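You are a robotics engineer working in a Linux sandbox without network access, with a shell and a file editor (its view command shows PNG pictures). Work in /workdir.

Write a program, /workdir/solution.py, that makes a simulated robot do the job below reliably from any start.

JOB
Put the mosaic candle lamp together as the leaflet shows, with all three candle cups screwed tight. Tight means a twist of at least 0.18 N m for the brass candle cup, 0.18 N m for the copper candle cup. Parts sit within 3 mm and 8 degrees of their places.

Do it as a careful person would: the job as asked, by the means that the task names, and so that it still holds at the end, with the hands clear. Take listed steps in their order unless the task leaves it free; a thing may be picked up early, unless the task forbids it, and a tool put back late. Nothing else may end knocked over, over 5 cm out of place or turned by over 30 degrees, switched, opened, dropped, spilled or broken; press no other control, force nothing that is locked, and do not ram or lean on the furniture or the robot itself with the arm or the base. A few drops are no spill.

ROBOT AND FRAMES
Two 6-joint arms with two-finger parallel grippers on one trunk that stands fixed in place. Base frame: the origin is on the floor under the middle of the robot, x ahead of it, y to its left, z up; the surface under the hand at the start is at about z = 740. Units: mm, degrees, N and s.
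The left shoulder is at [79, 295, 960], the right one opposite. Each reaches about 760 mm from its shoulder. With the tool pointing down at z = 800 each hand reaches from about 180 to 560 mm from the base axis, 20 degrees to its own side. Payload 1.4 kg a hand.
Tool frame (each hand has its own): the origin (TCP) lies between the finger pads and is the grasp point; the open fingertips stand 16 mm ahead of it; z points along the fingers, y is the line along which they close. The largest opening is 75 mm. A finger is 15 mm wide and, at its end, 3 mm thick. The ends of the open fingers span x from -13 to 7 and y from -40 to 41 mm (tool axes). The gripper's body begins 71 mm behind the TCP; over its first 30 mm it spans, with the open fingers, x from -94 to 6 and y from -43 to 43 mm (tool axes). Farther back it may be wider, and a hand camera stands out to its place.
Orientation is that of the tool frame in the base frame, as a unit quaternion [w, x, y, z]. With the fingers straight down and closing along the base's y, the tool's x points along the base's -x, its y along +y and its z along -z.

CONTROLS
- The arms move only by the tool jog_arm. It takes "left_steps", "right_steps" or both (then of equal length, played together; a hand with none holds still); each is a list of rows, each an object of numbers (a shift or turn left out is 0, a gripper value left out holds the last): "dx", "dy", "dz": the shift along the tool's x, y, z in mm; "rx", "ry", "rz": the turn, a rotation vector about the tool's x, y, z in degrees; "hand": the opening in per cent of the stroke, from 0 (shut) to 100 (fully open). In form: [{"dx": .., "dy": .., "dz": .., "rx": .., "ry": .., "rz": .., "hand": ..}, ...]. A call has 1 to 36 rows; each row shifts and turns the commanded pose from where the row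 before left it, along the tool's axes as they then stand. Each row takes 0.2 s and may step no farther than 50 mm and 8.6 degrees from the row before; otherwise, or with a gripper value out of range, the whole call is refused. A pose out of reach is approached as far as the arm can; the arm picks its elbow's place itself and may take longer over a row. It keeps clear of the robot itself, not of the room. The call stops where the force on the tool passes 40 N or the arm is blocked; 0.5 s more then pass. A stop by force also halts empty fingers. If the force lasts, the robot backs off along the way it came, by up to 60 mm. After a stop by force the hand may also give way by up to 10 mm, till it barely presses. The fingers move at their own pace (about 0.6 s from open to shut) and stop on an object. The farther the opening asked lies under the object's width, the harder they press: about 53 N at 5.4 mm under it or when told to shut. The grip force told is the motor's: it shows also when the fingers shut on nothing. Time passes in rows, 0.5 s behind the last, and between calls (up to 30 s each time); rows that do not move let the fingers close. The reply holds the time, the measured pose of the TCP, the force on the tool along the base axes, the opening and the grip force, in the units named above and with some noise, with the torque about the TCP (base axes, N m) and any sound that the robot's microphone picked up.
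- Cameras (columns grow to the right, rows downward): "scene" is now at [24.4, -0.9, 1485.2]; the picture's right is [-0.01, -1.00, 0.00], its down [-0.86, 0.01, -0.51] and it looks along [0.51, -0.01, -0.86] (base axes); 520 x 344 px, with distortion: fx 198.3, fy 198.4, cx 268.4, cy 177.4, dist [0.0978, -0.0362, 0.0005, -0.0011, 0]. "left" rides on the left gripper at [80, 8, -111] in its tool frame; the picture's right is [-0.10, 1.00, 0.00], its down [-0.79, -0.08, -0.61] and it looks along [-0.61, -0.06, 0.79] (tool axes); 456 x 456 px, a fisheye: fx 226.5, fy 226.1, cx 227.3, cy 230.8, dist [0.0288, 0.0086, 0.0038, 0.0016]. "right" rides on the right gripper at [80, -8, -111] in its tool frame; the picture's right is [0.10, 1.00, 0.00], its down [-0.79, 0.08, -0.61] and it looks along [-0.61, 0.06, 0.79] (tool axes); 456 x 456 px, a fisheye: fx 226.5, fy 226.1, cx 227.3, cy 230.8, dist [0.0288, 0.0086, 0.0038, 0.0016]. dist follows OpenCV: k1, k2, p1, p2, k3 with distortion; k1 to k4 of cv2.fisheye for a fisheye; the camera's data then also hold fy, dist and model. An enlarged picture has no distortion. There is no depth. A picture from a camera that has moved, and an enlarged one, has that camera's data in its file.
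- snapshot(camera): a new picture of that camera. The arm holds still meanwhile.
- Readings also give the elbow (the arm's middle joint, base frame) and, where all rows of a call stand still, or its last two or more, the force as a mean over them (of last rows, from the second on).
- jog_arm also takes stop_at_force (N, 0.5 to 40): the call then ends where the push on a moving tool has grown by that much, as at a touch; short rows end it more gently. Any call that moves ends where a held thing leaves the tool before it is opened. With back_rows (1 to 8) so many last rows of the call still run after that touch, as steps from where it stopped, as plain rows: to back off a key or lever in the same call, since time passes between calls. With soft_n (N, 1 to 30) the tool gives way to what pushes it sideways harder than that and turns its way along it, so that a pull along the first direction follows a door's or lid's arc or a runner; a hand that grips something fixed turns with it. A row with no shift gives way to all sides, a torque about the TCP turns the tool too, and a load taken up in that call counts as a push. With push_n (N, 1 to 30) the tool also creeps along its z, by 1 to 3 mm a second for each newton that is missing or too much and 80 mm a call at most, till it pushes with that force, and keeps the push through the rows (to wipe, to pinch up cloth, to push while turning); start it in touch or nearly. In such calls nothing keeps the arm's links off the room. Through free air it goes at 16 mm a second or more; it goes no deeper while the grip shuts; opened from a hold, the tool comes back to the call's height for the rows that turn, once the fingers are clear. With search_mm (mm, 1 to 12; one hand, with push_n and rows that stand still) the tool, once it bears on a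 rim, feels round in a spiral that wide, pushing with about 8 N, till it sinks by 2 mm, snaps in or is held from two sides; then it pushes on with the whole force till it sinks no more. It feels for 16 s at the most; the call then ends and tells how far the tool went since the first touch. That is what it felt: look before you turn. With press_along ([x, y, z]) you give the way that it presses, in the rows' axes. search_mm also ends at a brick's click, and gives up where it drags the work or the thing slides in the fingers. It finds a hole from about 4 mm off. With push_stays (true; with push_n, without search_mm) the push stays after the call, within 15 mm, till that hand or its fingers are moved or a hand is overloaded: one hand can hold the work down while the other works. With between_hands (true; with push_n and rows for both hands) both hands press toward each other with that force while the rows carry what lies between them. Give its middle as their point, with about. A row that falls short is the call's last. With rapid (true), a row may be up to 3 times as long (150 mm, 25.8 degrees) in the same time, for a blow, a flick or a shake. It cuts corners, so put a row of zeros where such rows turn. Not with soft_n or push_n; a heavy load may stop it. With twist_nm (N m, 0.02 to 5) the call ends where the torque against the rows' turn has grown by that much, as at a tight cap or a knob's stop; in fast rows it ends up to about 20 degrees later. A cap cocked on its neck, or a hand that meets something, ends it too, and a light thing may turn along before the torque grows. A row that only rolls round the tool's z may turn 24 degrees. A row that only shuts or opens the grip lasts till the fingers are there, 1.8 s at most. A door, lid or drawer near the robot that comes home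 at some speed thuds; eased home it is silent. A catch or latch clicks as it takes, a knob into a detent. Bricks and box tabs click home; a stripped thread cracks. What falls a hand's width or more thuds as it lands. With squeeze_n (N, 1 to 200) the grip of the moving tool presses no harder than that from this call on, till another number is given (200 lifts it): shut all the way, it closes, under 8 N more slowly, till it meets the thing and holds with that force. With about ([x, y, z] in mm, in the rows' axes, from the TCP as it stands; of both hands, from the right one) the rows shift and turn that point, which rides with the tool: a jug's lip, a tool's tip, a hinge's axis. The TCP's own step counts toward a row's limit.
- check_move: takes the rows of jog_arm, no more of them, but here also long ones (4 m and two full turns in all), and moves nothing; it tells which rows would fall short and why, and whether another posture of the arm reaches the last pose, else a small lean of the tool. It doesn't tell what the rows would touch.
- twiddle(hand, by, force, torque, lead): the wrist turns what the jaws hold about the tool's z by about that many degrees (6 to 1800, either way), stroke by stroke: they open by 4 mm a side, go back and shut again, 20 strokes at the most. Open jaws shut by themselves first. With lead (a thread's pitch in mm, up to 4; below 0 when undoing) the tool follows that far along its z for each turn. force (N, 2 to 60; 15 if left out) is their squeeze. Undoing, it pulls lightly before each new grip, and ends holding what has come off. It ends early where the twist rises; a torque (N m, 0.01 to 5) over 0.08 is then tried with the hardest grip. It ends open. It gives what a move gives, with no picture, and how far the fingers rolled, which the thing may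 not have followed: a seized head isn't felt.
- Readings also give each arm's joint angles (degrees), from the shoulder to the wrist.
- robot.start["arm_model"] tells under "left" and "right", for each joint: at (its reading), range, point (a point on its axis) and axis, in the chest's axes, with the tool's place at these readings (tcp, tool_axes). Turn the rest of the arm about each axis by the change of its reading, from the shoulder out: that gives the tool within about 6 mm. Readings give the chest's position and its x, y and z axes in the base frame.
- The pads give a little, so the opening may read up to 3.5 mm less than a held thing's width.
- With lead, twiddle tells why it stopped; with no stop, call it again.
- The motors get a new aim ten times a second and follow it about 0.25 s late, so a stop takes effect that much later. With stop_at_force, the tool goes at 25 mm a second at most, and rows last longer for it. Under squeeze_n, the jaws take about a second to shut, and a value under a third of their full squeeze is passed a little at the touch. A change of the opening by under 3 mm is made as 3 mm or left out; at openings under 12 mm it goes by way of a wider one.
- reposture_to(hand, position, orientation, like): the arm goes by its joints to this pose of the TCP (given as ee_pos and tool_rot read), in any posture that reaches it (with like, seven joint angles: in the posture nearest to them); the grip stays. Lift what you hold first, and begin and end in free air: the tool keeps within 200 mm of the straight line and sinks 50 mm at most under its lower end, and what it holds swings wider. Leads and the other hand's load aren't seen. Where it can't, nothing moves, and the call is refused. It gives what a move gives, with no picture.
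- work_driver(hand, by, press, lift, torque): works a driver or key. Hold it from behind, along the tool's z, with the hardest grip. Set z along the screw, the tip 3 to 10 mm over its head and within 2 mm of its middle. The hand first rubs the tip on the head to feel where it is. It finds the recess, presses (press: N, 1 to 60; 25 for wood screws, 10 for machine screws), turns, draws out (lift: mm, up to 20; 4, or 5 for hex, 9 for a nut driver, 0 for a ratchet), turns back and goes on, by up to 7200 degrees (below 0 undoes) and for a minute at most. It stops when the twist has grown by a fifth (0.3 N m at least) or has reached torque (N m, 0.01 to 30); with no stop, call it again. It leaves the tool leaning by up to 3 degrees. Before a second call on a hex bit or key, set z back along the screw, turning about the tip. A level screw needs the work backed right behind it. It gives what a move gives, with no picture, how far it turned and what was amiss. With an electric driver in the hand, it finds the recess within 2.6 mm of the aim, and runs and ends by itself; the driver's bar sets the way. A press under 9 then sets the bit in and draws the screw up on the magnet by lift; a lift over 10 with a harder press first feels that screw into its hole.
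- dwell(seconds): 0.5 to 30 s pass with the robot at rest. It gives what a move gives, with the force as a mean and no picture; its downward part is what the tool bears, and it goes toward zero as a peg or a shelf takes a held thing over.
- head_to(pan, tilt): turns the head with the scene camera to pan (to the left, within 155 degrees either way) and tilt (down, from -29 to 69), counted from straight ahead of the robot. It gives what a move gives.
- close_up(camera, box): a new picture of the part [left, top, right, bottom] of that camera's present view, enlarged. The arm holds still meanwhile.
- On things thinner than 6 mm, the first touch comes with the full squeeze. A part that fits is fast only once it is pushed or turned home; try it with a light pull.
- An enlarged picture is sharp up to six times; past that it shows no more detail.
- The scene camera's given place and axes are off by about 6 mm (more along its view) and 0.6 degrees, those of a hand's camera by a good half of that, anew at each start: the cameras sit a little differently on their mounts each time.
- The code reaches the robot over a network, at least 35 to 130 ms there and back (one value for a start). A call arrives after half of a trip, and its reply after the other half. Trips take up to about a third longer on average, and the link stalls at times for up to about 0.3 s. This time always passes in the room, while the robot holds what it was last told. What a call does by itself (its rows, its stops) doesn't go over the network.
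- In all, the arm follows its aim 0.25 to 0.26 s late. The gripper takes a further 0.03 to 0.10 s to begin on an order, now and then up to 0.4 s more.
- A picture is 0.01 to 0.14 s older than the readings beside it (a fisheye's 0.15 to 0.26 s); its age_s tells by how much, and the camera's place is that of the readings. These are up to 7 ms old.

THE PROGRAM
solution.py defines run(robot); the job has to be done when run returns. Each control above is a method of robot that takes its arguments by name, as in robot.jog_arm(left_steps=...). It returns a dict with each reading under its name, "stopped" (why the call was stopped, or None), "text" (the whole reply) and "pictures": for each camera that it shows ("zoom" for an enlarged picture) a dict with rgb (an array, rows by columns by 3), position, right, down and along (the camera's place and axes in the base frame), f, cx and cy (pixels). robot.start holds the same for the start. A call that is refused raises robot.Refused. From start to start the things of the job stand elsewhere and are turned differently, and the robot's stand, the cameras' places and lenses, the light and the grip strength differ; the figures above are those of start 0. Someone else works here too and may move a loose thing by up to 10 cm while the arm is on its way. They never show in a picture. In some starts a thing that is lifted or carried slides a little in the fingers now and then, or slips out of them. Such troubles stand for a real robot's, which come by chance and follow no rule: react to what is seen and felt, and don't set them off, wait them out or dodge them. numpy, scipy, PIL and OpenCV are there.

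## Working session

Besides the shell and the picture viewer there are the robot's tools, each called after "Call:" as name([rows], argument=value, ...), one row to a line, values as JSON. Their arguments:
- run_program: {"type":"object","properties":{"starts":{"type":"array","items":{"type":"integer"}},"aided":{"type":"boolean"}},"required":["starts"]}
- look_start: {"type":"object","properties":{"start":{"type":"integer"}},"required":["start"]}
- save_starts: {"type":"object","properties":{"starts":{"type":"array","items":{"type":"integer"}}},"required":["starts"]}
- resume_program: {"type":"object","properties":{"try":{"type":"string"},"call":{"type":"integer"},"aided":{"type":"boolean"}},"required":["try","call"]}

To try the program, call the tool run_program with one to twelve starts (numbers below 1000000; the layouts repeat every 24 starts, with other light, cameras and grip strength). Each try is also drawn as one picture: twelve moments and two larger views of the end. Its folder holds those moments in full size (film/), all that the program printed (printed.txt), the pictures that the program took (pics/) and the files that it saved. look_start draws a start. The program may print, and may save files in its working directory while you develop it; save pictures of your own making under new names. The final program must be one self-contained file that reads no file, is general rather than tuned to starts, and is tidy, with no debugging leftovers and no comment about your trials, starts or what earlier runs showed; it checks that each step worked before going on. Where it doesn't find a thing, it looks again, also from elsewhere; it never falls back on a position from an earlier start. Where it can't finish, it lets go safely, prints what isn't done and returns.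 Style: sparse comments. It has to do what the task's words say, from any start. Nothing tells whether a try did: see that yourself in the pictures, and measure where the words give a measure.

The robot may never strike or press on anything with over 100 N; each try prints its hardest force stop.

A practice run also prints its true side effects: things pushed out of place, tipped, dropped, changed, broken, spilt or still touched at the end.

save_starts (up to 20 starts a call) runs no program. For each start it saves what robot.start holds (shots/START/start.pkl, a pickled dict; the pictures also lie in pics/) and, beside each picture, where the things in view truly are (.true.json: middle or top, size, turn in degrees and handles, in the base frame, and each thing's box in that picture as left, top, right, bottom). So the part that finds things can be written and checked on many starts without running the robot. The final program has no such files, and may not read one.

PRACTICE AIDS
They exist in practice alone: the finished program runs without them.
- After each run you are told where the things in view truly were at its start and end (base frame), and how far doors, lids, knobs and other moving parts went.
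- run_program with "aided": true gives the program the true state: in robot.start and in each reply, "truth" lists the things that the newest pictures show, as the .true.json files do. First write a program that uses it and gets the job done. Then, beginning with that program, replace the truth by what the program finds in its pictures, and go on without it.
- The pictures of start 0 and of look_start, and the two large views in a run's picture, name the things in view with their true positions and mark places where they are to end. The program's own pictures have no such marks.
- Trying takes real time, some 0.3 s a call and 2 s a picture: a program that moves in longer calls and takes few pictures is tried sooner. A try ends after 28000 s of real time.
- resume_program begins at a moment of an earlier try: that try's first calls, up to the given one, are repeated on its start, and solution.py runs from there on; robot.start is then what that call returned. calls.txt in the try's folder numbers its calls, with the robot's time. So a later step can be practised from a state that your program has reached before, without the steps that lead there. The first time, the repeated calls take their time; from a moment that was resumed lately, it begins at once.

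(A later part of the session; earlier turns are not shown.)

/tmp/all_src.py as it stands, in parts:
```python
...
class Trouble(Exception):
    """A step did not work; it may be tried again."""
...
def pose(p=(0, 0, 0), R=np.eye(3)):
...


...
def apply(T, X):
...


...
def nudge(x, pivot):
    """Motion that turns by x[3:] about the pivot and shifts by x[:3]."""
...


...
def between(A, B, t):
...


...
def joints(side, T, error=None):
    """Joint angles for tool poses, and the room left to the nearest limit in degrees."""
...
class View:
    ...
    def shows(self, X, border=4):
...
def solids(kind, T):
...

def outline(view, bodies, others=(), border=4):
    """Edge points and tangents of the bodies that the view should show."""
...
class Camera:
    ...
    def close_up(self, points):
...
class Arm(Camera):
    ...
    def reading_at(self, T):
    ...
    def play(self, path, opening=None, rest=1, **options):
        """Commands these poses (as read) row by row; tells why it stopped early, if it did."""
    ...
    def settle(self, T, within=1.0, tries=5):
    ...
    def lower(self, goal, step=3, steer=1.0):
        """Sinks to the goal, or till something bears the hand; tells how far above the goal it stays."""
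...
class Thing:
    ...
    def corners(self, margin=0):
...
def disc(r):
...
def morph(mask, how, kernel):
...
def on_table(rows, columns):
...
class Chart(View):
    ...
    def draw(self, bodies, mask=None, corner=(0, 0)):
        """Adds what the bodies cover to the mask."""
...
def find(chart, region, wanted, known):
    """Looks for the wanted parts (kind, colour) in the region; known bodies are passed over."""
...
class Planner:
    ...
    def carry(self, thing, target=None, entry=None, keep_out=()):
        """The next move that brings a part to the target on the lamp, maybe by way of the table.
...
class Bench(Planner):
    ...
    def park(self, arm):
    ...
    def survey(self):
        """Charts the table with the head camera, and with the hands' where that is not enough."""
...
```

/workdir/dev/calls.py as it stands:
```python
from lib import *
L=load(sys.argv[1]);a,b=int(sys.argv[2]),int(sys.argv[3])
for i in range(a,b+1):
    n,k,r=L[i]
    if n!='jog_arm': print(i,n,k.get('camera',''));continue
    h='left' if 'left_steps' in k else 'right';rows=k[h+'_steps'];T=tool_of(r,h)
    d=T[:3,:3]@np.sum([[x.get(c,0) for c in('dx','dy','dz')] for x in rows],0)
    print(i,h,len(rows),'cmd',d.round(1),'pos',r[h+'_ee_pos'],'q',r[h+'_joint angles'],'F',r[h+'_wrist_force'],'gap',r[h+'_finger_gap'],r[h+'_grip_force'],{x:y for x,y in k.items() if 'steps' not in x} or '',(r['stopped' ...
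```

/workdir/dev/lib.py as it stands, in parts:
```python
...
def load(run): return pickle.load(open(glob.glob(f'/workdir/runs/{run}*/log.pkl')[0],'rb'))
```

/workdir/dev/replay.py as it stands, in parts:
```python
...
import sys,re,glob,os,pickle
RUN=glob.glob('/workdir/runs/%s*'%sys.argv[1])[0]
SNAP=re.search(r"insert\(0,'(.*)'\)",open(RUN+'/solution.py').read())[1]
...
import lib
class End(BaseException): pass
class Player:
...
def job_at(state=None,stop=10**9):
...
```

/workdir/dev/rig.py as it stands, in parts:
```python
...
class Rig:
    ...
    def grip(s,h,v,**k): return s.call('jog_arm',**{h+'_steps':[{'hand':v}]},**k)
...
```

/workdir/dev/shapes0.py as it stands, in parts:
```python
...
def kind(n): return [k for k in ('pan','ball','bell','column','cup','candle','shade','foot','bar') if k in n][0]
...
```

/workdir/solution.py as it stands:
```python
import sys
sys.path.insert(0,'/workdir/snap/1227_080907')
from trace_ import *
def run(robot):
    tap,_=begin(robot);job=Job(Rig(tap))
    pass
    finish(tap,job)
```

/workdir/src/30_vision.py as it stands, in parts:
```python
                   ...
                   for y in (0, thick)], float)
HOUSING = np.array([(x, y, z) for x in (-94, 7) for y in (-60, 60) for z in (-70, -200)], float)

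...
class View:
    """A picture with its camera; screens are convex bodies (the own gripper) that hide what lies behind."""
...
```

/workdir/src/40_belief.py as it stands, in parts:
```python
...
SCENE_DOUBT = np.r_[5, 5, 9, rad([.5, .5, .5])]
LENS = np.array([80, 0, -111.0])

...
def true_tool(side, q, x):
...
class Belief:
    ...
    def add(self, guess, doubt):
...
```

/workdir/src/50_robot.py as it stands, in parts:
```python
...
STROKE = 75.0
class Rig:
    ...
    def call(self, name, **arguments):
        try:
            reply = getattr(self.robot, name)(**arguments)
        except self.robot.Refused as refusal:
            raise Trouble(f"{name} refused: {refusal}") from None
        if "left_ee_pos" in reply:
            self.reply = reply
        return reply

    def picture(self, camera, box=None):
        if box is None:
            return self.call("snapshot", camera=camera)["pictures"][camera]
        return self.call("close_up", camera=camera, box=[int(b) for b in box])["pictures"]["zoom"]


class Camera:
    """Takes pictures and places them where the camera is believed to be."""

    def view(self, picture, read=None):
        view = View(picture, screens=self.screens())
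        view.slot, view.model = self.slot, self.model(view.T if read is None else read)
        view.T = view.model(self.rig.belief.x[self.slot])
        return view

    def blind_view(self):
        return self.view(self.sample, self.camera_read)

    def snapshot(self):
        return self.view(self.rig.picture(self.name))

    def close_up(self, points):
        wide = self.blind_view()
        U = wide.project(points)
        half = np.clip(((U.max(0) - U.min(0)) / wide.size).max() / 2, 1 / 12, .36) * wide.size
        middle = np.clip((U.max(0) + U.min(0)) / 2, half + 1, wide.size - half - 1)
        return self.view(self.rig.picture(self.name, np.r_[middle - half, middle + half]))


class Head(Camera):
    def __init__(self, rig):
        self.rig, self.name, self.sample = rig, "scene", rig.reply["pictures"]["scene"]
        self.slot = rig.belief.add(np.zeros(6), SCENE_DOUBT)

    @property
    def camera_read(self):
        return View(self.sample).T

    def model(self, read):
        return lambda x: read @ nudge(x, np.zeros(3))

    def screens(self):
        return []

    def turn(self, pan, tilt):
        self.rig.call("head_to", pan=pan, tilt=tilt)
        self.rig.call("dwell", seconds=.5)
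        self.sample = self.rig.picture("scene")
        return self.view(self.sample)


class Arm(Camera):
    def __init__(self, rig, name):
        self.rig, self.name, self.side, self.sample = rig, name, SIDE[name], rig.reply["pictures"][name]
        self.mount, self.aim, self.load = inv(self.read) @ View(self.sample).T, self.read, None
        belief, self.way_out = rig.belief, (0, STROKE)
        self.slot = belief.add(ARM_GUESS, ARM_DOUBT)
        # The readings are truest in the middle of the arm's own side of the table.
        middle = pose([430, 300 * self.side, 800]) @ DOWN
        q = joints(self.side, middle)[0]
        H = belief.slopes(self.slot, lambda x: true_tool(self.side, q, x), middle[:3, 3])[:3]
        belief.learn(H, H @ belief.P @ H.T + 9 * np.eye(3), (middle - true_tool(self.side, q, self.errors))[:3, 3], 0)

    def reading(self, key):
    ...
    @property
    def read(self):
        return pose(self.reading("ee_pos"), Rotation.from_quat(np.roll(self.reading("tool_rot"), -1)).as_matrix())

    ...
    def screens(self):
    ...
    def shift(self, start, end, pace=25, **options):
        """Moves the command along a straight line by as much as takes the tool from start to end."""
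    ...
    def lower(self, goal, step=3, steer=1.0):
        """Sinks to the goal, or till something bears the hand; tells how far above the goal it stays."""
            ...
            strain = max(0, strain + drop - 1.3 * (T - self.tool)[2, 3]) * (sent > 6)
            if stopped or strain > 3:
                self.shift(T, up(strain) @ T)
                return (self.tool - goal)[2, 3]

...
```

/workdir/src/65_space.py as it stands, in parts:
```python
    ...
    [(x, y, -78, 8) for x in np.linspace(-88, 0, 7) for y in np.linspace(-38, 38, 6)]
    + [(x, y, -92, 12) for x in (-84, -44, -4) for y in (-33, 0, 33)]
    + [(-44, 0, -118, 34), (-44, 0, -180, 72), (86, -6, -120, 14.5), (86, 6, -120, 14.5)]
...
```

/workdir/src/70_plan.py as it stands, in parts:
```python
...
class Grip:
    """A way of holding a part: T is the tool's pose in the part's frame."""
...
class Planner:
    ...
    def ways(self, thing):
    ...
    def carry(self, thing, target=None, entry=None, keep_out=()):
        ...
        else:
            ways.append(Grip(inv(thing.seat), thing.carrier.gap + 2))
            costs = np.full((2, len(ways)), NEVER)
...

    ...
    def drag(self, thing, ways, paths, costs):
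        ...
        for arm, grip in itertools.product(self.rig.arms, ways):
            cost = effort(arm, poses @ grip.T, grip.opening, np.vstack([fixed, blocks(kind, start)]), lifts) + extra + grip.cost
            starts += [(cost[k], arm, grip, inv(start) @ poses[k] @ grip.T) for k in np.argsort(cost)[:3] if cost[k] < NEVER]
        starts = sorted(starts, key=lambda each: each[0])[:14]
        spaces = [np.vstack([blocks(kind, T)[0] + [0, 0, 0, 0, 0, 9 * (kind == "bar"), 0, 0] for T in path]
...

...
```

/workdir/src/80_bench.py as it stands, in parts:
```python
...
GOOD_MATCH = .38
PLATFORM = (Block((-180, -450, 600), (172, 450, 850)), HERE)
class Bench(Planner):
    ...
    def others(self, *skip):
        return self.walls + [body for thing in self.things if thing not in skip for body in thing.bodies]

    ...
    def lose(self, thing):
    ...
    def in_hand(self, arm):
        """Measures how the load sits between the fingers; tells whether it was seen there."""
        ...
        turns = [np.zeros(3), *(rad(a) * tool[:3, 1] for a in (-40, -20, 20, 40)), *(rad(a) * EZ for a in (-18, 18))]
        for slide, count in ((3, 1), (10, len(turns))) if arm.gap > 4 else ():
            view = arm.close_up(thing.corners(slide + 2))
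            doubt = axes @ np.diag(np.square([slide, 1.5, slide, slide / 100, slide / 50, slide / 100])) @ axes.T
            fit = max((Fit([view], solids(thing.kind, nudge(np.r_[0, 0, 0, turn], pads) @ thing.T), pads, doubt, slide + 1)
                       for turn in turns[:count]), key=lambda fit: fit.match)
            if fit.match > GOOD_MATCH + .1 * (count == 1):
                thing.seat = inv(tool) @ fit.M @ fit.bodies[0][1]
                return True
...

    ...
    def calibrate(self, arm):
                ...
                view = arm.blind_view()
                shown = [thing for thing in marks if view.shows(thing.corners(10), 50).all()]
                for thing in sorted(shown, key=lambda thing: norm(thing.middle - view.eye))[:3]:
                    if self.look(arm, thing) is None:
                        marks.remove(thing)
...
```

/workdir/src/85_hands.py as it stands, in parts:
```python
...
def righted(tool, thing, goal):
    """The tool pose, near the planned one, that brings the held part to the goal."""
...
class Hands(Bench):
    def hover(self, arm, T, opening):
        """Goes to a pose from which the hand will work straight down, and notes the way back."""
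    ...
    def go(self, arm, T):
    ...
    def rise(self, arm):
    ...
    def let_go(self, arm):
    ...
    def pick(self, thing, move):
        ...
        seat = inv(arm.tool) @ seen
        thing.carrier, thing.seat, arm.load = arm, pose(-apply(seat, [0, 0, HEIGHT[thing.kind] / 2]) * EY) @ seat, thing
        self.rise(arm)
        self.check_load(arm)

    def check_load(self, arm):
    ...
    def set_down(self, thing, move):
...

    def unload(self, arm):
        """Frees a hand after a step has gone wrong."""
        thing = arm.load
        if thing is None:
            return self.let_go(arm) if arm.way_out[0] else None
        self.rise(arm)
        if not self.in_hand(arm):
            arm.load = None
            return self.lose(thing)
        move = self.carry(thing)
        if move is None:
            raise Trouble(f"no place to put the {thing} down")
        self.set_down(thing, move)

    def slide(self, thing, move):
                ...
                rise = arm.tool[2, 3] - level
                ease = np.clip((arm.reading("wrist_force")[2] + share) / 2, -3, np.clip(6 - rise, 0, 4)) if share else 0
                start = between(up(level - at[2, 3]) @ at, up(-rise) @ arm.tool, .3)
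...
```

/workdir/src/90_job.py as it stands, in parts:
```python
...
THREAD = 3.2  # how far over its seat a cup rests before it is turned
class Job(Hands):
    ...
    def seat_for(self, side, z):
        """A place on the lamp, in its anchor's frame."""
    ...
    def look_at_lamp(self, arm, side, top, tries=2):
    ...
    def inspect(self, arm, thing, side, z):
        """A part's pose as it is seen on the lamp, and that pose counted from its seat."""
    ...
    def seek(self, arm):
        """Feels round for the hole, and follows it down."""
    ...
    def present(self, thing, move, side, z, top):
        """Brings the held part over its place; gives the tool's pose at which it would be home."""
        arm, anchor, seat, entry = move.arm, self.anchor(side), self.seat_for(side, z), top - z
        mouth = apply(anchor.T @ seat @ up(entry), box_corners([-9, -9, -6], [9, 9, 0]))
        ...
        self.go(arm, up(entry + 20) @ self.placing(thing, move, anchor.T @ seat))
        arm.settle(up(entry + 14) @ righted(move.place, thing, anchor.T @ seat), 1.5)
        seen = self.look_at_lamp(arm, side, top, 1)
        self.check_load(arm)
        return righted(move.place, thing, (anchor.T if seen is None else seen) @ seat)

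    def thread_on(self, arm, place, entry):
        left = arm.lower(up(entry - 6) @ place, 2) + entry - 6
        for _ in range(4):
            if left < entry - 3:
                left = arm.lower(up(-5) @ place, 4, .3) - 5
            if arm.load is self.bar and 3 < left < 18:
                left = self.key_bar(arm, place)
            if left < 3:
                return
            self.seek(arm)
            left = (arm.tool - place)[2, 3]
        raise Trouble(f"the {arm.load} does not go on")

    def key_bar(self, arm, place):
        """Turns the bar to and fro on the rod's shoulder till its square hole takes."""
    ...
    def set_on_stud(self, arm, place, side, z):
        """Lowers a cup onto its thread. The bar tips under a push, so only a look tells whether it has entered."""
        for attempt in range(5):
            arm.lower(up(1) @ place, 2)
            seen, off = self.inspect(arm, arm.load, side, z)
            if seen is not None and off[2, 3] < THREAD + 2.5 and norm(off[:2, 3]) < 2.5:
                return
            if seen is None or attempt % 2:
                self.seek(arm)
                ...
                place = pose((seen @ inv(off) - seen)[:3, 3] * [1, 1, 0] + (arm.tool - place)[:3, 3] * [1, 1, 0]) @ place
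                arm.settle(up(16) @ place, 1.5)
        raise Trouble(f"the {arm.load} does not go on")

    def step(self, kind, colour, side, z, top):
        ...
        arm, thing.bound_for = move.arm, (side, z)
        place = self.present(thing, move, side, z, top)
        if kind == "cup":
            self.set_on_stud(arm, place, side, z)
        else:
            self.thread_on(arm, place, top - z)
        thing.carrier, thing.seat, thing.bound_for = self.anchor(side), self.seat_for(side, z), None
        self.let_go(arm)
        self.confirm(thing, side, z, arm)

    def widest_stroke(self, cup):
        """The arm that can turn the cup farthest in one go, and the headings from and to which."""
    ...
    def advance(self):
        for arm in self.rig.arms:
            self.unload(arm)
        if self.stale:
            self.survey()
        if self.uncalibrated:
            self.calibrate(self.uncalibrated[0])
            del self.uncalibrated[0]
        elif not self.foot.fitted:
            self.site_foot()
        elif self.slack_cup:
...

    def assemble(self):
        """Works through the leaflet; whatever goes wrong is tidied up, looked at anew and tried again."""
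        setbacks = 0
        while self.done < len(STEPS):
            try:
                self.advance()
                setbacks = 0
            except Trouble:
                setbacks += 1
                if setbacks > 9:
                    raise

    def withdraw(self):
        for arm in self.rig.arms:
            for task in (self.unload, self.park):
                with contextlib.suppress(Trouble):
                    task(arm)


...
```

```bash
cd /workdir && cp -r src /tmp/src_before_fixes && python3 - <<'EOF'
import re
def sub(f,a,b,n=1):
    s=open('src/'+f).read();assert s.count(a)>=1,(f,a);assert n!=1 or s.count(a)==1,(f,a,s.count(a));open('src/'+f,'w').write(s.replace(a,b))

# gripper rack
sub('30_vision.py','''HOUSING = np.array([(x, y, z) for x in (-94, 7) for y in (-60, 60) for z in (-70, -200)], float)''',
'''HOUSING = np.array([(x, y, z) for x, z in ((-94, -200), (-94, -58), (-30, -58), (7, -66), (7, -200)) for y in (-60, 60)], float)''')
sub('65_space.py','''    + [(x, y, -92, 12)''','''    + [(x, y, -64, 6) for x in np.linspace(-88, -30, 7) for y in np.linspace(-36, 36, 9)]
    + [(x, y, -92, 12)''')

# readings
sub('40_belief.py','LENS = np.array([80, 0, -111.0])','LENS = np.array([80.4, 7.9, -110.9])')
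sub('50_robot.py','''            self.reply = reply
        return reply''','''            self.reply = reply
            for arm in self.arms:
                arm.read = arm.bias @ arm.reported
        return reply''')
sub('50_robot.py','''    def view(self, picture, read=None):
        view = View(picture, screens=self.screens())
        view.slot, view.model = self.slot, self.model(view.T if read is None else read)
        view.T = view.model(self.rig.belief.x[self.slot])
        return view

    def blind_view(self):
        return self.view(self.sample, self.camera_read)

    def snapshot(self):
        return self.view(self.rig.picture(self.name))
''','''    def view(self, picture):
        view = View(picture, screens=self.screens())
        view.slot, view.model = self.slot, self.model()
        view.T = view.model(self.rig.belief.x[self.slot])
        return view

    def blind_view(self):
        return self.view(self.sample)

    def snapshot(self, box=None):
        if box is None:
            picture = self.rig.call("snapshot", camera=self.name)["pictures"][self.name]
        else:
            picture = self.rig.call("close_up", camera=self.name, box=[int(b) for b in box])["pictures"]["zoom"]
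        self.read = View(picture).T @ inv(self.mount)
        return self.view(picture)
''')
sub('50_robot.py','''        return self.view(self.rig.picture(self.name, np.r_[middle - half, middle + half]))''','''        return self.snapshot(np.r_[middle - half, middle + half])''')
sub('50_robot.py','''

    def picture(self, camera, box=None):
        if box is None:
            return self.call("snapshot", camera=camera)["pictures"][camera]
        return self.call("close_up", camera=camera, box=[int(b) for b in box])["pictures"]["zoom"]
''','''
''')
sub('50_robot.py','''        self.slot = rig.belief.add(np.zeros(6), SCENE_DOUBT)

    @property
    def camera_read(self):
        return View(self.sample).T

    def model(self, read):
        return lambda x: read @ nudge(x, np.zeros(3))
''','''        self.read, self.mount, self.slot = View(self.sample).T, HERE, rig.belief.add(np.zeros(6), SCENE_DOUBT)

    def model(self):
        read = self.read
        return lambda x: read @ nudge(x, np.zeros(3))
''')
sub('50_robot.py','''        self.sample = self.rig.picture("scene")
        return self.view(self.sample)''','''        return self.snapshot()''')
sub('50_robot.py','''        self.mount, self.aim, self.load = inv(self.read) @ View(self.sample).T, self.read, None
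        belief, self.way_out = rig.belief, (0, STROKE)
''','''        belief, camera = rig.belief, View(self.sample).T
        self.mount = pose(LENS * [1, self.side, 1], (inv(self.reported) @ camera)[:3, :3])
        self.read = self.aim = camera @ inv(self.mount)
        self.bias, self.load, self.way_out = pose((self.read - self.reported)[:3, 3]), None, (0, STROKE)
''')
sub('50_robot.py','''    def read(self):
        return pose(self.reading("ee_pos")''','''    def reported(self):
        return pose(self.reading("ee_pos")''')
sub('50_robot.py','''    @property
    def errors(self):''','''    @property
    def push(self):
        return self.reading("wrist_force")[2]

    @property
    def errors(self):''')
sub('50_robot.py','''    @property
    def camera_read(self):
        return self.read @ self.mount

    def model(self, read):
        q = joints(self.side, read @ inv(self.mount))[0]
        return lambda x: true_tool(self.side, q, x) @ nudge(x[14:], LENS) @ self.mount
''','''    def model(self):
        q = self.q
        return lambda x: true_tool(self.side, q, x) @ nudge(x[14:], self.mount[:3, 3]) @ self.mount
''')
sub('50_robot.py','''            if stopped or strain > 3:
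                self.shift(T, up(strain) @ T)
''','''            if stopped or strain > np.interp(self.push, [2, 3, 8, 9, 14], [9, 3, 3, .5, -.1]):
                self.shift(T, up(0 if stopped else max(strain, self.push / 3)) @ T)
''')

# planning
sub('70_plan.py','''lifts) + extra + grip.cost
            starts += [(cost[k], arm''','''lifts) + extra
            cost += grip.cost + 3 * thing.grips_tried[arm.name, grip.key]
            starts += [(cost[k], arm''')
sub('70_plan.py','''            ways.append(Grip(inv(thing.seat), thing.carrier.gap + 2))''','''            ways.append(Grip(inv(thing.seat), thing.carrier.gap + 2))''')
EOF
grep -n "GOOD_MATCH\|PLATFORM\|\.slack\|\.width" src/*.py
```

```text
src/70_plan.py:36:        self.T, self.width, self.cost, self.fitting = T, width, cost, fitting
src/70_plan.py:276:                if cost < best[0] and effort(arm, tools[1:-1:2], grip.width, fixed, [0]).max() < NEVER:
src/80_bench.py:5:GOOD_MATCH = .38
src/80_bench.py:6:PLATFORM = (Block((-180, -450, 600), (172, 450, 850)), HERE)
src/80_bench.py:42:        for part, base, seat, _ in find(chart, region, wanted, [PLATFORM, *self.others()]):
src/80_bench.py:80:        known = morph(chart.draw([PLATFORM, *self.others()]), cv2.MORPH_DILATE, disc(14))
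src/80_bench.py:100:            if fit.match > GOOD_MATCH and fit.count > 40 and fit.surprise < 5:
src/80_bench.py:118:        wrong = fits[1].match > max(fits[0].match, GOOD_MATCH)
src/80_bench.py:133:            if fit.match > GOOD_MATCH + .1 * (count == 1):
src/85_hands.py:66:        arm.slack = inv(arm.read) @ arm.aim
src/85_hands.py:68:        if not grip.width - 7 < arm.gap < grip.width + (9 if lying else 3):
src/85_hands.py:71:        arm.width = arm.gap
src/85_hands.py:133:                if arm.shift(start, up(level + ease - T[2, 3]) @ T, pace=7, rest=0) or arm.miss(T) > 60 or arm.gap < arm.width - 5:
src/85_hands.py:138:            arm.play(between(arm.aim, arm.reading_at(flat) @ arm.slack, np.linspace(.125, 1, 8)), rest=2)
src/90_job.py:13:        self.stacks, self.done, self.uncalibrated, self.slack_cup = {side: [] for side in (1, 0, -1)}, 0, list(rig.arms), None
src/90_job.py:124:            self.slack_cup = thing
src/90_job.py:276:                self.slack_cup, self.done = None, self.done + 1
src/90_job.py:299:        elif self.slack_cup:
src/90_job.py:300:            self.screw(self.slack_cup, *STEPS[self.done][2:4])
```

```bash
cd /workdir && python3 - <<'EOF'
def sub(f,a,b,n=1):
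    s=open('src/'+f).read();assert s.count(a)>=1,(f,a);assert n!=1 or s.count(a)==1,(f,a,s.count(a));open('src/'+f,'w').write(s.replace(a,b))

sub('80_bench.py','GOOD_MATCH = .38','FAIR_MATCH, GOOD_MATCH = .38, .55')
sub('80_bench.py','''        return self.walls + [body for thing in self.things if thing not in skip for body in thing.bodies]''',
'''        return [PLATFORM, *self.walls, *(body for thing in self.things if thing not in skip for body in thing.bodies)]''')
sub('80_bench.py','find(chart, region, wanted, [PLATFORM, *self.others()])','find(chart, region, wanted, self.others())')
sub('80_bench.py','''        known = morph(chart.draw([PLATFORM, *self.others()]), cv2.MORPH_DILATE, disc(14))
        X = on_table(*np.nonzero(morph(chart.solid & self.top & ~known, cv2.MORPH_OPEN, disc(5))))
''','''        bare = self.top & chart.valid & ~morph(chart.draw(self.others()), cv2.MORPH_DILATE, disc(14))
        if 2 * (bare & chart.solid).sum() >= bare.sum():
            return
        X = on_table(*np.nonzero(morph(bare & chart.solid, cv2.MORPH_OPEN, disc(5))))
''')
sub('80_bench.py','''            if fit.match > GOOD_MATCH and fit.count > 40 and fit.surprise < 5:''',
'''            if fit.match > (FAIR_MATCH if norm(fit.found[:3]) < 8 else GOOD_MATCH) and fit.count > 40 and fit.surprise < 5:''')
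sub('80_bench.py','max(fits[0].match, GOOD_MATCH)','max(fits[0].match, FAIR_MATCH)')
sub('80_bench.py','''        for slide, count in ((3, 1), (10, len(turns))) if arm.gap > 4 else ():
            view = arm.close_up(thing.corners(slide + 2))
            doubt = axes @ np.diag(np.square([slide, 1.5, slide, slide / 100, slide / 50, slide / 100])) @ axes.T
            fit = max((Fit([view], solids(thing.kind, nudge(np.r_[0, 0, 0, turn], pads) @ thing.T), pads, doubt, slide + 1)
                       for turn in turns[:count]), key=lambda fit: fit.match)
            if fit.match > GOOD_MATCH + .1 * (count == 1):
''','''        slips = [up(-drop) @ nudge(np.r_[0, 0, 0, turn], pads) for drop in (0, 15, 30) for turn in turns]
        for slide, guesses in ((3, slips[:1]), (10, slips)) if arm.gap > 4 else ():
            view = arm.close_up(np.vstack([apply(slip, thing.corners(slide + 2)) for slip in guesses[::len(turns)]]))
            doubt = axes @ np.diag(np.square([slide, 1.5, slide, slide / 100, slide / 50, slide / 100])) @ axes.T
            fit = max((Fit([view], solids(thing.kind, slip @ thing.T), pads, doubt, slide + 1) for slip in guesses),
                      key=lambda fit: fit.match * (fit.count > 40))
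            if fit.match > GOOD_MATCH:
''')
sub('80_bench.py','''                shown = [thing for thing in marks if view.shows(thing.corners(10), 50).all()]
''','''                shown = [thing for thing in marks if view.shows(thing.corners(10), 50).all()
                         and len(outline(view, thing.bodies, self.others(thing))) > .7 * len(outline(view, thing.bodies))]
''')

sub('85_hands.py','''        thing.carrier, thing.seat, arm.load = arm, pose(-apply(seat, [0, 0, HEIGHT[thing.kind] / 2]) * EY) @ seat, thing
''','''        thing.carrier, thing.seat = arm, pose(-apply(seat, [0, 0, HEIGHT[thing.kind] / 2]) * EY) @ seat
        arm.load, arm.picked_at = thing, arm.tool
''')
sub('85_hands.py','''    def unload(self, arm):
        """Frees a hand after a step has gone wrong."""
        thing = arm.load
        if thing is None:
            return self.let_go(arm) if arm.way_out[0] else None
        self.rise(arm)
        if not self.in_hand(arm):
            arm.load = None
            return self.lose(thing)
        move = self.carry(thing)
        if move is None:
            raise Trouble(f"no place to put the {thing} down")
        self.set_down(thing, move)
''','''    def back_off(self, arm):
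        """Draws a hand up out of a step that has gone wrong, and sees whether it has lost its load."""
        if arm.load is None and arm.way_out[0]:
            self.let_go(arm)
        self.rise(arm)
        if arm.load and arm.gap < 4:
            self.lose(arm.load)
            arm.load = None

    def unload(self, arm):
        """Sets the load down at a free place or, failing that, by feel where it came from."""
        thing = arm.load
        move = self.carry(thing) if arm.picked_at is not thing.refused_at and self.in_hand(arm) else None
        thing.refused_at = arm.picked_at
        if move:
            return self.set_down(thing, move)
        self.hover(arm, up(110) @ arm.picked_at, min(arm.gap + 14, STROKE))
        self.go(arm, up(50) @ arm.picked_at)
        arm.lower(up(-4) @ arm.picked_at)
        self.lose(thing)
        self.let_go(arm)
''')
sub('85_hands.py','''            arm.play(between(arm.aim, arm.reading_at(flat) @ arm.slack, np.linspace(.125, 1, 8)), rest=2)
''','''            slack = arm.reading_at(flat) @ arm.slack
            for high in np.linspace(max((arm.aim - slack)[2, 3], 0), 0, 6):
                arm.play(between(arm.aim, up(high) @ slack, [.25, .5, .75, 1]), rest=2)
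                if arm.push > -2:
                    break
''')
sub('85_hands.py','''np.clip((arm.reading("wrist_force")[2] + share) / 2''','''np.clip((arm.push + share) / 2''')
EOF
```

```text
(no output)
```

```bash
cd /workdir && python3 - <<'EOF'
def sub(f,a,b,n=1):
    s=open('src/'+f).read();assert s.count(a)>=1,(f,a);assert n!=1 or s.count(a)==1,(f,a,s.count(a));open('src/'+f,'w').write(s.replace(a,b))
sub('85_hands.py','''        arm.load, arm.picked_at = thing, arm.tool
''','''        arm.load, arm.picked_at, arm.fumbles = thing, arm.tool, 0
''')
sub('85_hands.py','''        thing = arm.load
        move = self.carry(thing) if arm.picked_at is not thing.refused_at and self.in_hand(arm) else None
        thing.refused_at = arm.picked_at
        if move:''','''        thing, arm.fumbles = arm.load, arm.fumbles + 1
        move = arm.fumbles < 3 and self.in_hand(arm) and self.carry(thing)
        if move:''')
sub('90_job.py','''        """Brings the held part over its place; gives the tool's pose at which it would be home."""
''','''        """Brings the held part over its place."""
''')
sub('90_job.py','''        arm.settle(up(entry + 14) @ righted(move.place, thing, anchor.T @ seat), 1.5)
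        seen = self.look_at_lamp(arm, side, top, 1)
        self.check_load(arm)
        return righted(move.place, thing, (anchor.T if seen is None else seen) @ seat)

    def thread_on(self, arm, place, entry):
        left = arm.lower(up(entry - 6) @ place, 2) + entry - 6
        for _ in range(4):
            if left < entry - 3:
                left = arm.lower(up(-5) @ place, 4, .3) - 5
            if arm.load is self.bar and 3 < left < 18:
                left = self.key_bar(arm, place)
            if left < 3:
                return
            self.seek(arm)
            left = (arm.tool - place)[2, 3]
        raise Trouble(f"the {arm.load} does not go on")
''','''
    def line_up(self, thing, move, side, z, top):
        """Centres the held part just over the rod or stud; gives the tool's pose at which it would be home."""
        arm, anchor, seat = move.arm, self.anchor(side), self.seat_for(side, z)
        place = righted(move.place, thing, anchor.T @ seat)
        for _ in range(3):
            arm.settle(up(top - z + 12) @ place, 1.5)
            seen = self.look_at_lamp(arm, side, top, 1)
            self.check_load(arm)
            home = (anchor.T if seen is None else seen) @ seat
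            place = righted(move.place, thing, home)
            if norm((thing.T - home)[:2, 3]) < 1.5:
                break
        return place

    def thread_on(self, arm, place, entry):
        """Lowers a part over the rod or stud, or into its cup; tells whether it got home."""
        left = arm.lower(up(entry - 6) @ place, 2) + entry - 6
        for attempt in range(4):
            if left < entry - 3:
                left = arm.lower(up(-5) @ place, 4, .3) - 5
            elif attempt:
                break
            if arm.load is self.bar and 3 < left < 18:
                left = self.key_bar(arm, place)
            if left < 3:
                return True
            self.seek(arm)
            left = (arm.tool - place)[2, 3]
        return False
''')
sub('90_job.py','''        for attempt in range(5):
            arm.lower(up(1) @ place, 2)
            seen, off = self.inspect(arm, arm.load, side, z)
            if seen is not None and off[2, 3] < THREAD + 2.5 and norm(off[:2, 3]) < 2.5:
                return
''','''        for attempt in range(3):
            arm.lower(up(1) @ place, 2)
            seen, off = self.inspect(arm, arm.load, side, z)
            if seen is not None and off[2, 3] < THREAD + 2.5 and norm(off[:2, 3]) < 2.5:
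                return True
            if attempt == 2:
                return False
''')
sub('90_job.py','''                arm.settle(up(16) @ place, 1.5)
        raise Trouble(f"the {arm.load} does not go on")
''','''                arm.settle(up(16) @ place, 1.5)
''')
sub('90_job.py','''        place = self.present(thing, move, side, z, top)
        if kind == "cup":
            self.set_on_stud(arm, place, side, z)
        else:
            self.thread_on(arm, place, top - z)
''','''        self.present(thing, move, side, z, top)
        for _ in range(3):
            place = self.line_up(thing, move, side, z, top)
            if self.set_on_stud(arm, place, side, z) if kind == "cup" else self.thread_on(arm, place, top - z):
                break
            T = arm.tool
            arm.shift(T, up(top - z + 12 - (T - place)[2, 3]) @ T, pace=10, rest=2)
        else:
            raise Trouble(f"the {thing} does not go on")
''')
sub('90_job.py','''        for arm in self.rig.arms:
            self.unload(arm)
        if self.stale:
            self.survey()
        if self.uncalibrated:
''','''        for arm in self.rig.arms:
            self.back_off(arm)
        loaded = [arm for arm in self.rig.arms if arm.load]
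        if self.stale:
            self.survey()
        elif loaded:
            self.unload(loaded[0])
        elif self.uncalibrated:
''')
sub('90_job.py','''        setbacks = 0
        while self.done < len(STEPS):
            try:
                self.advance()
                setbacks = 0
            except Trouble:
                setbacks += 1
                if setbacks > 9:
                    raise

    def withdraw(self):
        for arm in self.rig.arms:
            for task in (self.unload, self.park):
                with contextlib.suppress(Trouble):
                    task(arm)
''','''        setbacks = collections.Counter()
        while self.done < len(STEPS):
            try:
                self.advance()
            except Trouble:
                stage = self.done, self.foot.fitted
                setbacks[stage] += 1
                if setbacks[stage] > 15:
                    raise

    def withdraw(self):
        for arm in self.rig.arms * 3:
            with contextlib.suppress(Trouble):
                self.back_off(arm)
                if arm.load:
                    self.unload(arm)
                self.park(arm)
''')
EOF
sed -n '/def set_on_stud/,/def step/p' src/90_job.py; cat dev/notes.sh; grep -E "TROUBLE|CRASH|GAVE|DONE|STOP|SURVEY" runs/027_start[24578]/notes.txt | cut -c1-200
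```

```text
    def set_on_stud(self, arm, place, side, z):
        """Lowers a cup onto its thread. The bar tips under a push, so only a look tells whether it has entered."""
        for attempt in range(3):
            arm.lower(up(1) @ place, 2)
            seen, off = self.inspect(arm, arm.load, side, z)
            if seen is not None and off[2, 3] < THREAD + 2.5 and norm(off[:2, 3]) < 2.5:
                return True
            if attempt == 2:
                return False
            if seen is None or attempt % 2:
                self.seek(arm)
            else:
                place = pose((seen @ inv(off) - seen)[:3, 3] * [1, 1, 0] + (arm.tool - place)[:3, 3] * [1, 1, 0]) @ place
                arm.settle(up(16) @ place, 1.5)

    def step(self, kind, colour, side, z, top):
#!/bin/bash
# notes.sh RUN FROM : condensed notes
f=$(ls -d /workdir/runs/$1*)/notes.txt
sed -n "/$2/,\$p" $f | grep -v square_rod | python3 -c "
import sys,re
for l in sys.stdin:
    l=re.sub(r' +',' ',l.rstrip()).replace('[ ','[').replace('array','').replace('brass ','')
    m=re.match(r' lower (\d+) (.*) left(.*)',l)
    if m:
        s=m[2].split()
        if len(s)>12: l=' lower %s (%d) ..%s left%s'%(m[1],len(s),' '.join(s[-5:]),m[3])
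    if '$3'=='' and l.startswith(' fit'):
        if float(re.search(r' m(\d\.\d+)',l)[1])>.5: continue
    print(l[:420])
"
runs/027_start2/notes.txt:SURVEY 11 17 missing []
runs/027_start2/notes.txt:SURVEY 42 17 missing []
runs/027_start2/notes.txt:TROUBLE 185 something has been moved
runs/027_start2/notes.txt:SURVEY 196 17 missing []
runs/027_start2/notes.txt:TROUBLE 199 something has been moved
runs/027_start2/notes.txt:SURVEY 210 17 missing []
runs/027_start2/notes.txt:TROUBLE 269 something has been moved
runs/027_start2/notes.txt:SURVEY 280 17 missing []
runs/027_start2/notes.txt:DONE
runs/027_start4/notes.txt:SURVEY 11 17 missing []
runs/027_start4/notes.txt:TROUBLE 88 something has been moved
runs/027_start4/notes.txt:SURVEY 99 17 missing []
runs/027_start4/notes.txt:TROUBLE 381 the hand does not get down to the brass bar
runs/027_start4/notes.txt:TROUBLE 1039 the copper cup lies the other way round
runs/027_start4/notes.txt:DONE
runs/027_start5/notes.txt:SURVEY 11 17 missing []
runs/027_start5/notes.txt:SURVEY 60 17 missing []
runs/027_start5/notes.txt:TROUBLE 101 the blue shade is not where it was
runs/027_start5/notes.txt:SURVEY 113 17 missing []
runs/027_start5/notes.txt:TROUBLE 415 the brass bar does not go on
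runs/027_start5/notes.txt:   STOP 469 jog_arm stopped in row 3 (left hand): it sank and bears again, or is held from two sides; the commanded pose is now the measured one
runs/027_start5/notes.txt:   STOP 579 jog_arm stopped in row 7 (left hand): the held thing left the tool; the commanded pose is now the measured one
runs/027_start5/notes.txt:TROUBLE 579 the brass pan has slipped
runs/027_start5/notes.txt:SURVEY 589 17 missing []
runs/027_start5/notes.txt:   STOP 660 jog_arm stopped in row 3 (left hand): it sank and bears again, or is held from two sides; the commanded pose is now the measured one
runs/027_start5/notes.txt:   STOP 740 jog_arm stopped in row 1 (right hand): the force on the tool passed its limit at 40 N (the readings are from after the stop); the commanded pose is now the measur
runs/027_start5/notes.txt:   STOP 786 jog_arm stopped in row 6 (left hand): the held thing left the tool; the commanded pose is now the measured one
runs/027_start5/notes.txt:TROUBLE 786 the brass cup has slipped
runs/027_start5/notes.txt:SURVEY 796 17 missing []
runs/027_start5/notes.txt:   STOP 1058 jog_arm stopped in row 7 (right hand): the held thing left the tool; the commanded pose is now the measured one
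runs/027_start5/notes.txt:TROUBLE 1058 the copper cup has slipped
runs/027_start5/notes.txt:SURVEY 1068 17 missing []
runs/027_start5/notes.txt:   STOP 1103 jog_arm stopped in row 1 (right hand): the force on the tool passed its limit at 40 N (the readings are from after the stop); the commanded pose is now the measu
runs/027_start5/notes.txt:DONE
runs/027_start7/notes.txt:SURVEY 11 17 missing []
runs/027_start7/notes.txt:TROUBLE 194 the hand does not get down to the brass foot
runs/027_start7/notes.txt:   STOP 243 jog_arm stopped in row 10 (right hand): the force on the tool passed its limit at 40 N (the readings are from after the stop); the commanded pose is now the measu
runs/027_start7/notes.txt:TROUBLE 379 the hand does not get down to the brass bar
runs/027_start7/notes.txt:   STOP 1251 jog_arm stopped in row 3 (right hand): it sank and bears again, or is held from two sides; the commanded pose is now the measured one
runs/027_start7/notes.txt:DONE
runs/027_start8/notes.txt:SURVEY 11 17 missing []
runs/027_start8/notes.txt:SURVEY 67 17 missing []
runs/027_start8/notes.txt:TROUBLE 236 the hand does not get down to the brass foot
runs/027_start8/notes.txt:TROUBLE 252 the hand does not get down to the brass foot
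runs/027_start8/notes.txt:TROUBLE 307 something has been moved
runs/027_start8/notes.txt:SURVEY 318 17 missing []
runs/027_start8/notes.txt:TROUBLE 321 something has been moved
runs/027_start8/notes.txt:SURVEY 332 17 missing []
runs/027_start8/notes.txt:DONE
```

```bash
cd /workdir/dev && python3 calls.py 027_start5 577 581; python3 calls.py 027_start5 785 788; python3 calls.py 027_start5 1057 1060
```

```text
577 left 3 cmd [-0.3 -0.4 -4. ] pos [436.1, 452.2, 758.2] q [-16.3, 44.8, 0.0, 94.8, 40.7, 88.9, -83.6] F [-0.9, -0.5, 0.2] gap 73.1 0.1  
578 left 4 cmd [0. 0. 0.] pos [436.5, 452.3, 758.1] q [-16.3, 44.9, 0.0, 94.8, 40.6, 88.9, -83.6] F [-2.5, -1.0, 0.8] gap 56.8 52.4 {'squeeze_n': 200} 
579 left 10 cmd [ -0.2  -0.2 100.7] pos [437.2, 453.2, 839.7] q [-16.4, 36.6, 0.0, 88.4, 55.7, 88.9, -83.6] F [0.0, -0.6, -1.3] gap 0.0 35.7  stopped in row 7 (left hand): the held thing left 
580 left 21 cmd [-171.8 -200.2  170.4] pos [228.4, 478.6, 1053.9] q [-47.4, -12.5, 0.0, 98.6, 73.6, 88.8, -0.5] F [1.5, 0.4, -0.9] gap 0.0 35.9  
581 head_to 
785 left 4 cmd [0. 0. 0.] pos [375.6, 141.5, 766.0] q [30.9, 39.0, 0.0, 103.5, 37.7, 88.1, -46.9] F [-2.2, 2.3, 1.5] gap 26.3 52.1 {'squeeze_n': 200} 
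786 left 10 cmd [ -0.6   1.5 101.8] pos [377.0, 142.7, 830.4] q [30.7, 31.4, 0.0, 99.1, 49.5, 88.1, -47.0] F [0.1, -0.7, -1.0] gap 0.0 33.1  stopped in row 6 (left hand): the held thing left 
787 left 22 cmd [-444.4  -36.9  149.6] pos [229.6, 478.0, 1053.5] q [-47.2, -12.7, 0.0, 98.9, 73.2, 88.9, 0.0] F [-0.2, -1.1, -1.6] gap 0.0 33.3  
788 head_to 
1057 right 4 cmd [0. 0. 0.] pos [564.7, -249.7, 759.5] q [-2.7, 46.5, 0.0, 107.0, -16.7, 55.5, -34.6] F [-2.3, 0.0, 2.0] gap 26.3 51.9 {'squeeze_n': 200} 
1058 right 10 cmd [  0.4  -0.4 103. ] pos [567.7, -250.8, 842.9] q [-2.8, 34.6, 0.0, 104.8, -3.1, 55.4, -34.6] F [-0.2, 0.5, -2.3] gap 0.0 39.9  stopped in row 7 (right hand): the held thing left
1059 right 21 cmd [-376.2   26.   318.9] pos [226.3, -481.7, 1050.4] q [-47.3, -13.4, 0.0, 100.2, 72.1, 88.9, -6.1] F [-1.0, 0.5, -1.2] gap 0.0 40.1  
1060 head_to 
```

```bash
cd /workdir && cat > dev/smoke.py <<'EOF'
"""Replays a run with the CURRENT source, as far as the calls agree in kind."""
import sys,re,glob,os,pickle
sys.path.insert(0,'/workdir/dev')
from lib import *
RUN=glob.glob('/workdir/runs/%s*'%sys.argv[1])[0]
src=open('/workdir/dev/replay.py').read()
exec(src[src.index('class End'):])
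p,job=job_at(None,int(sys.argv[2]))
try: play(job)
except AssertionError as e: print('diverged',e,job.done)
EOF
time python3 dev/smoke.py 027_start4 400; ./build.sh dev
```

```text
diverged (71, 'jog_arm', 'close_up') 0
built /workdir/snap/1227_091639
real	0m23.054s
user	0m23.224s
sys	0m0.225s
```

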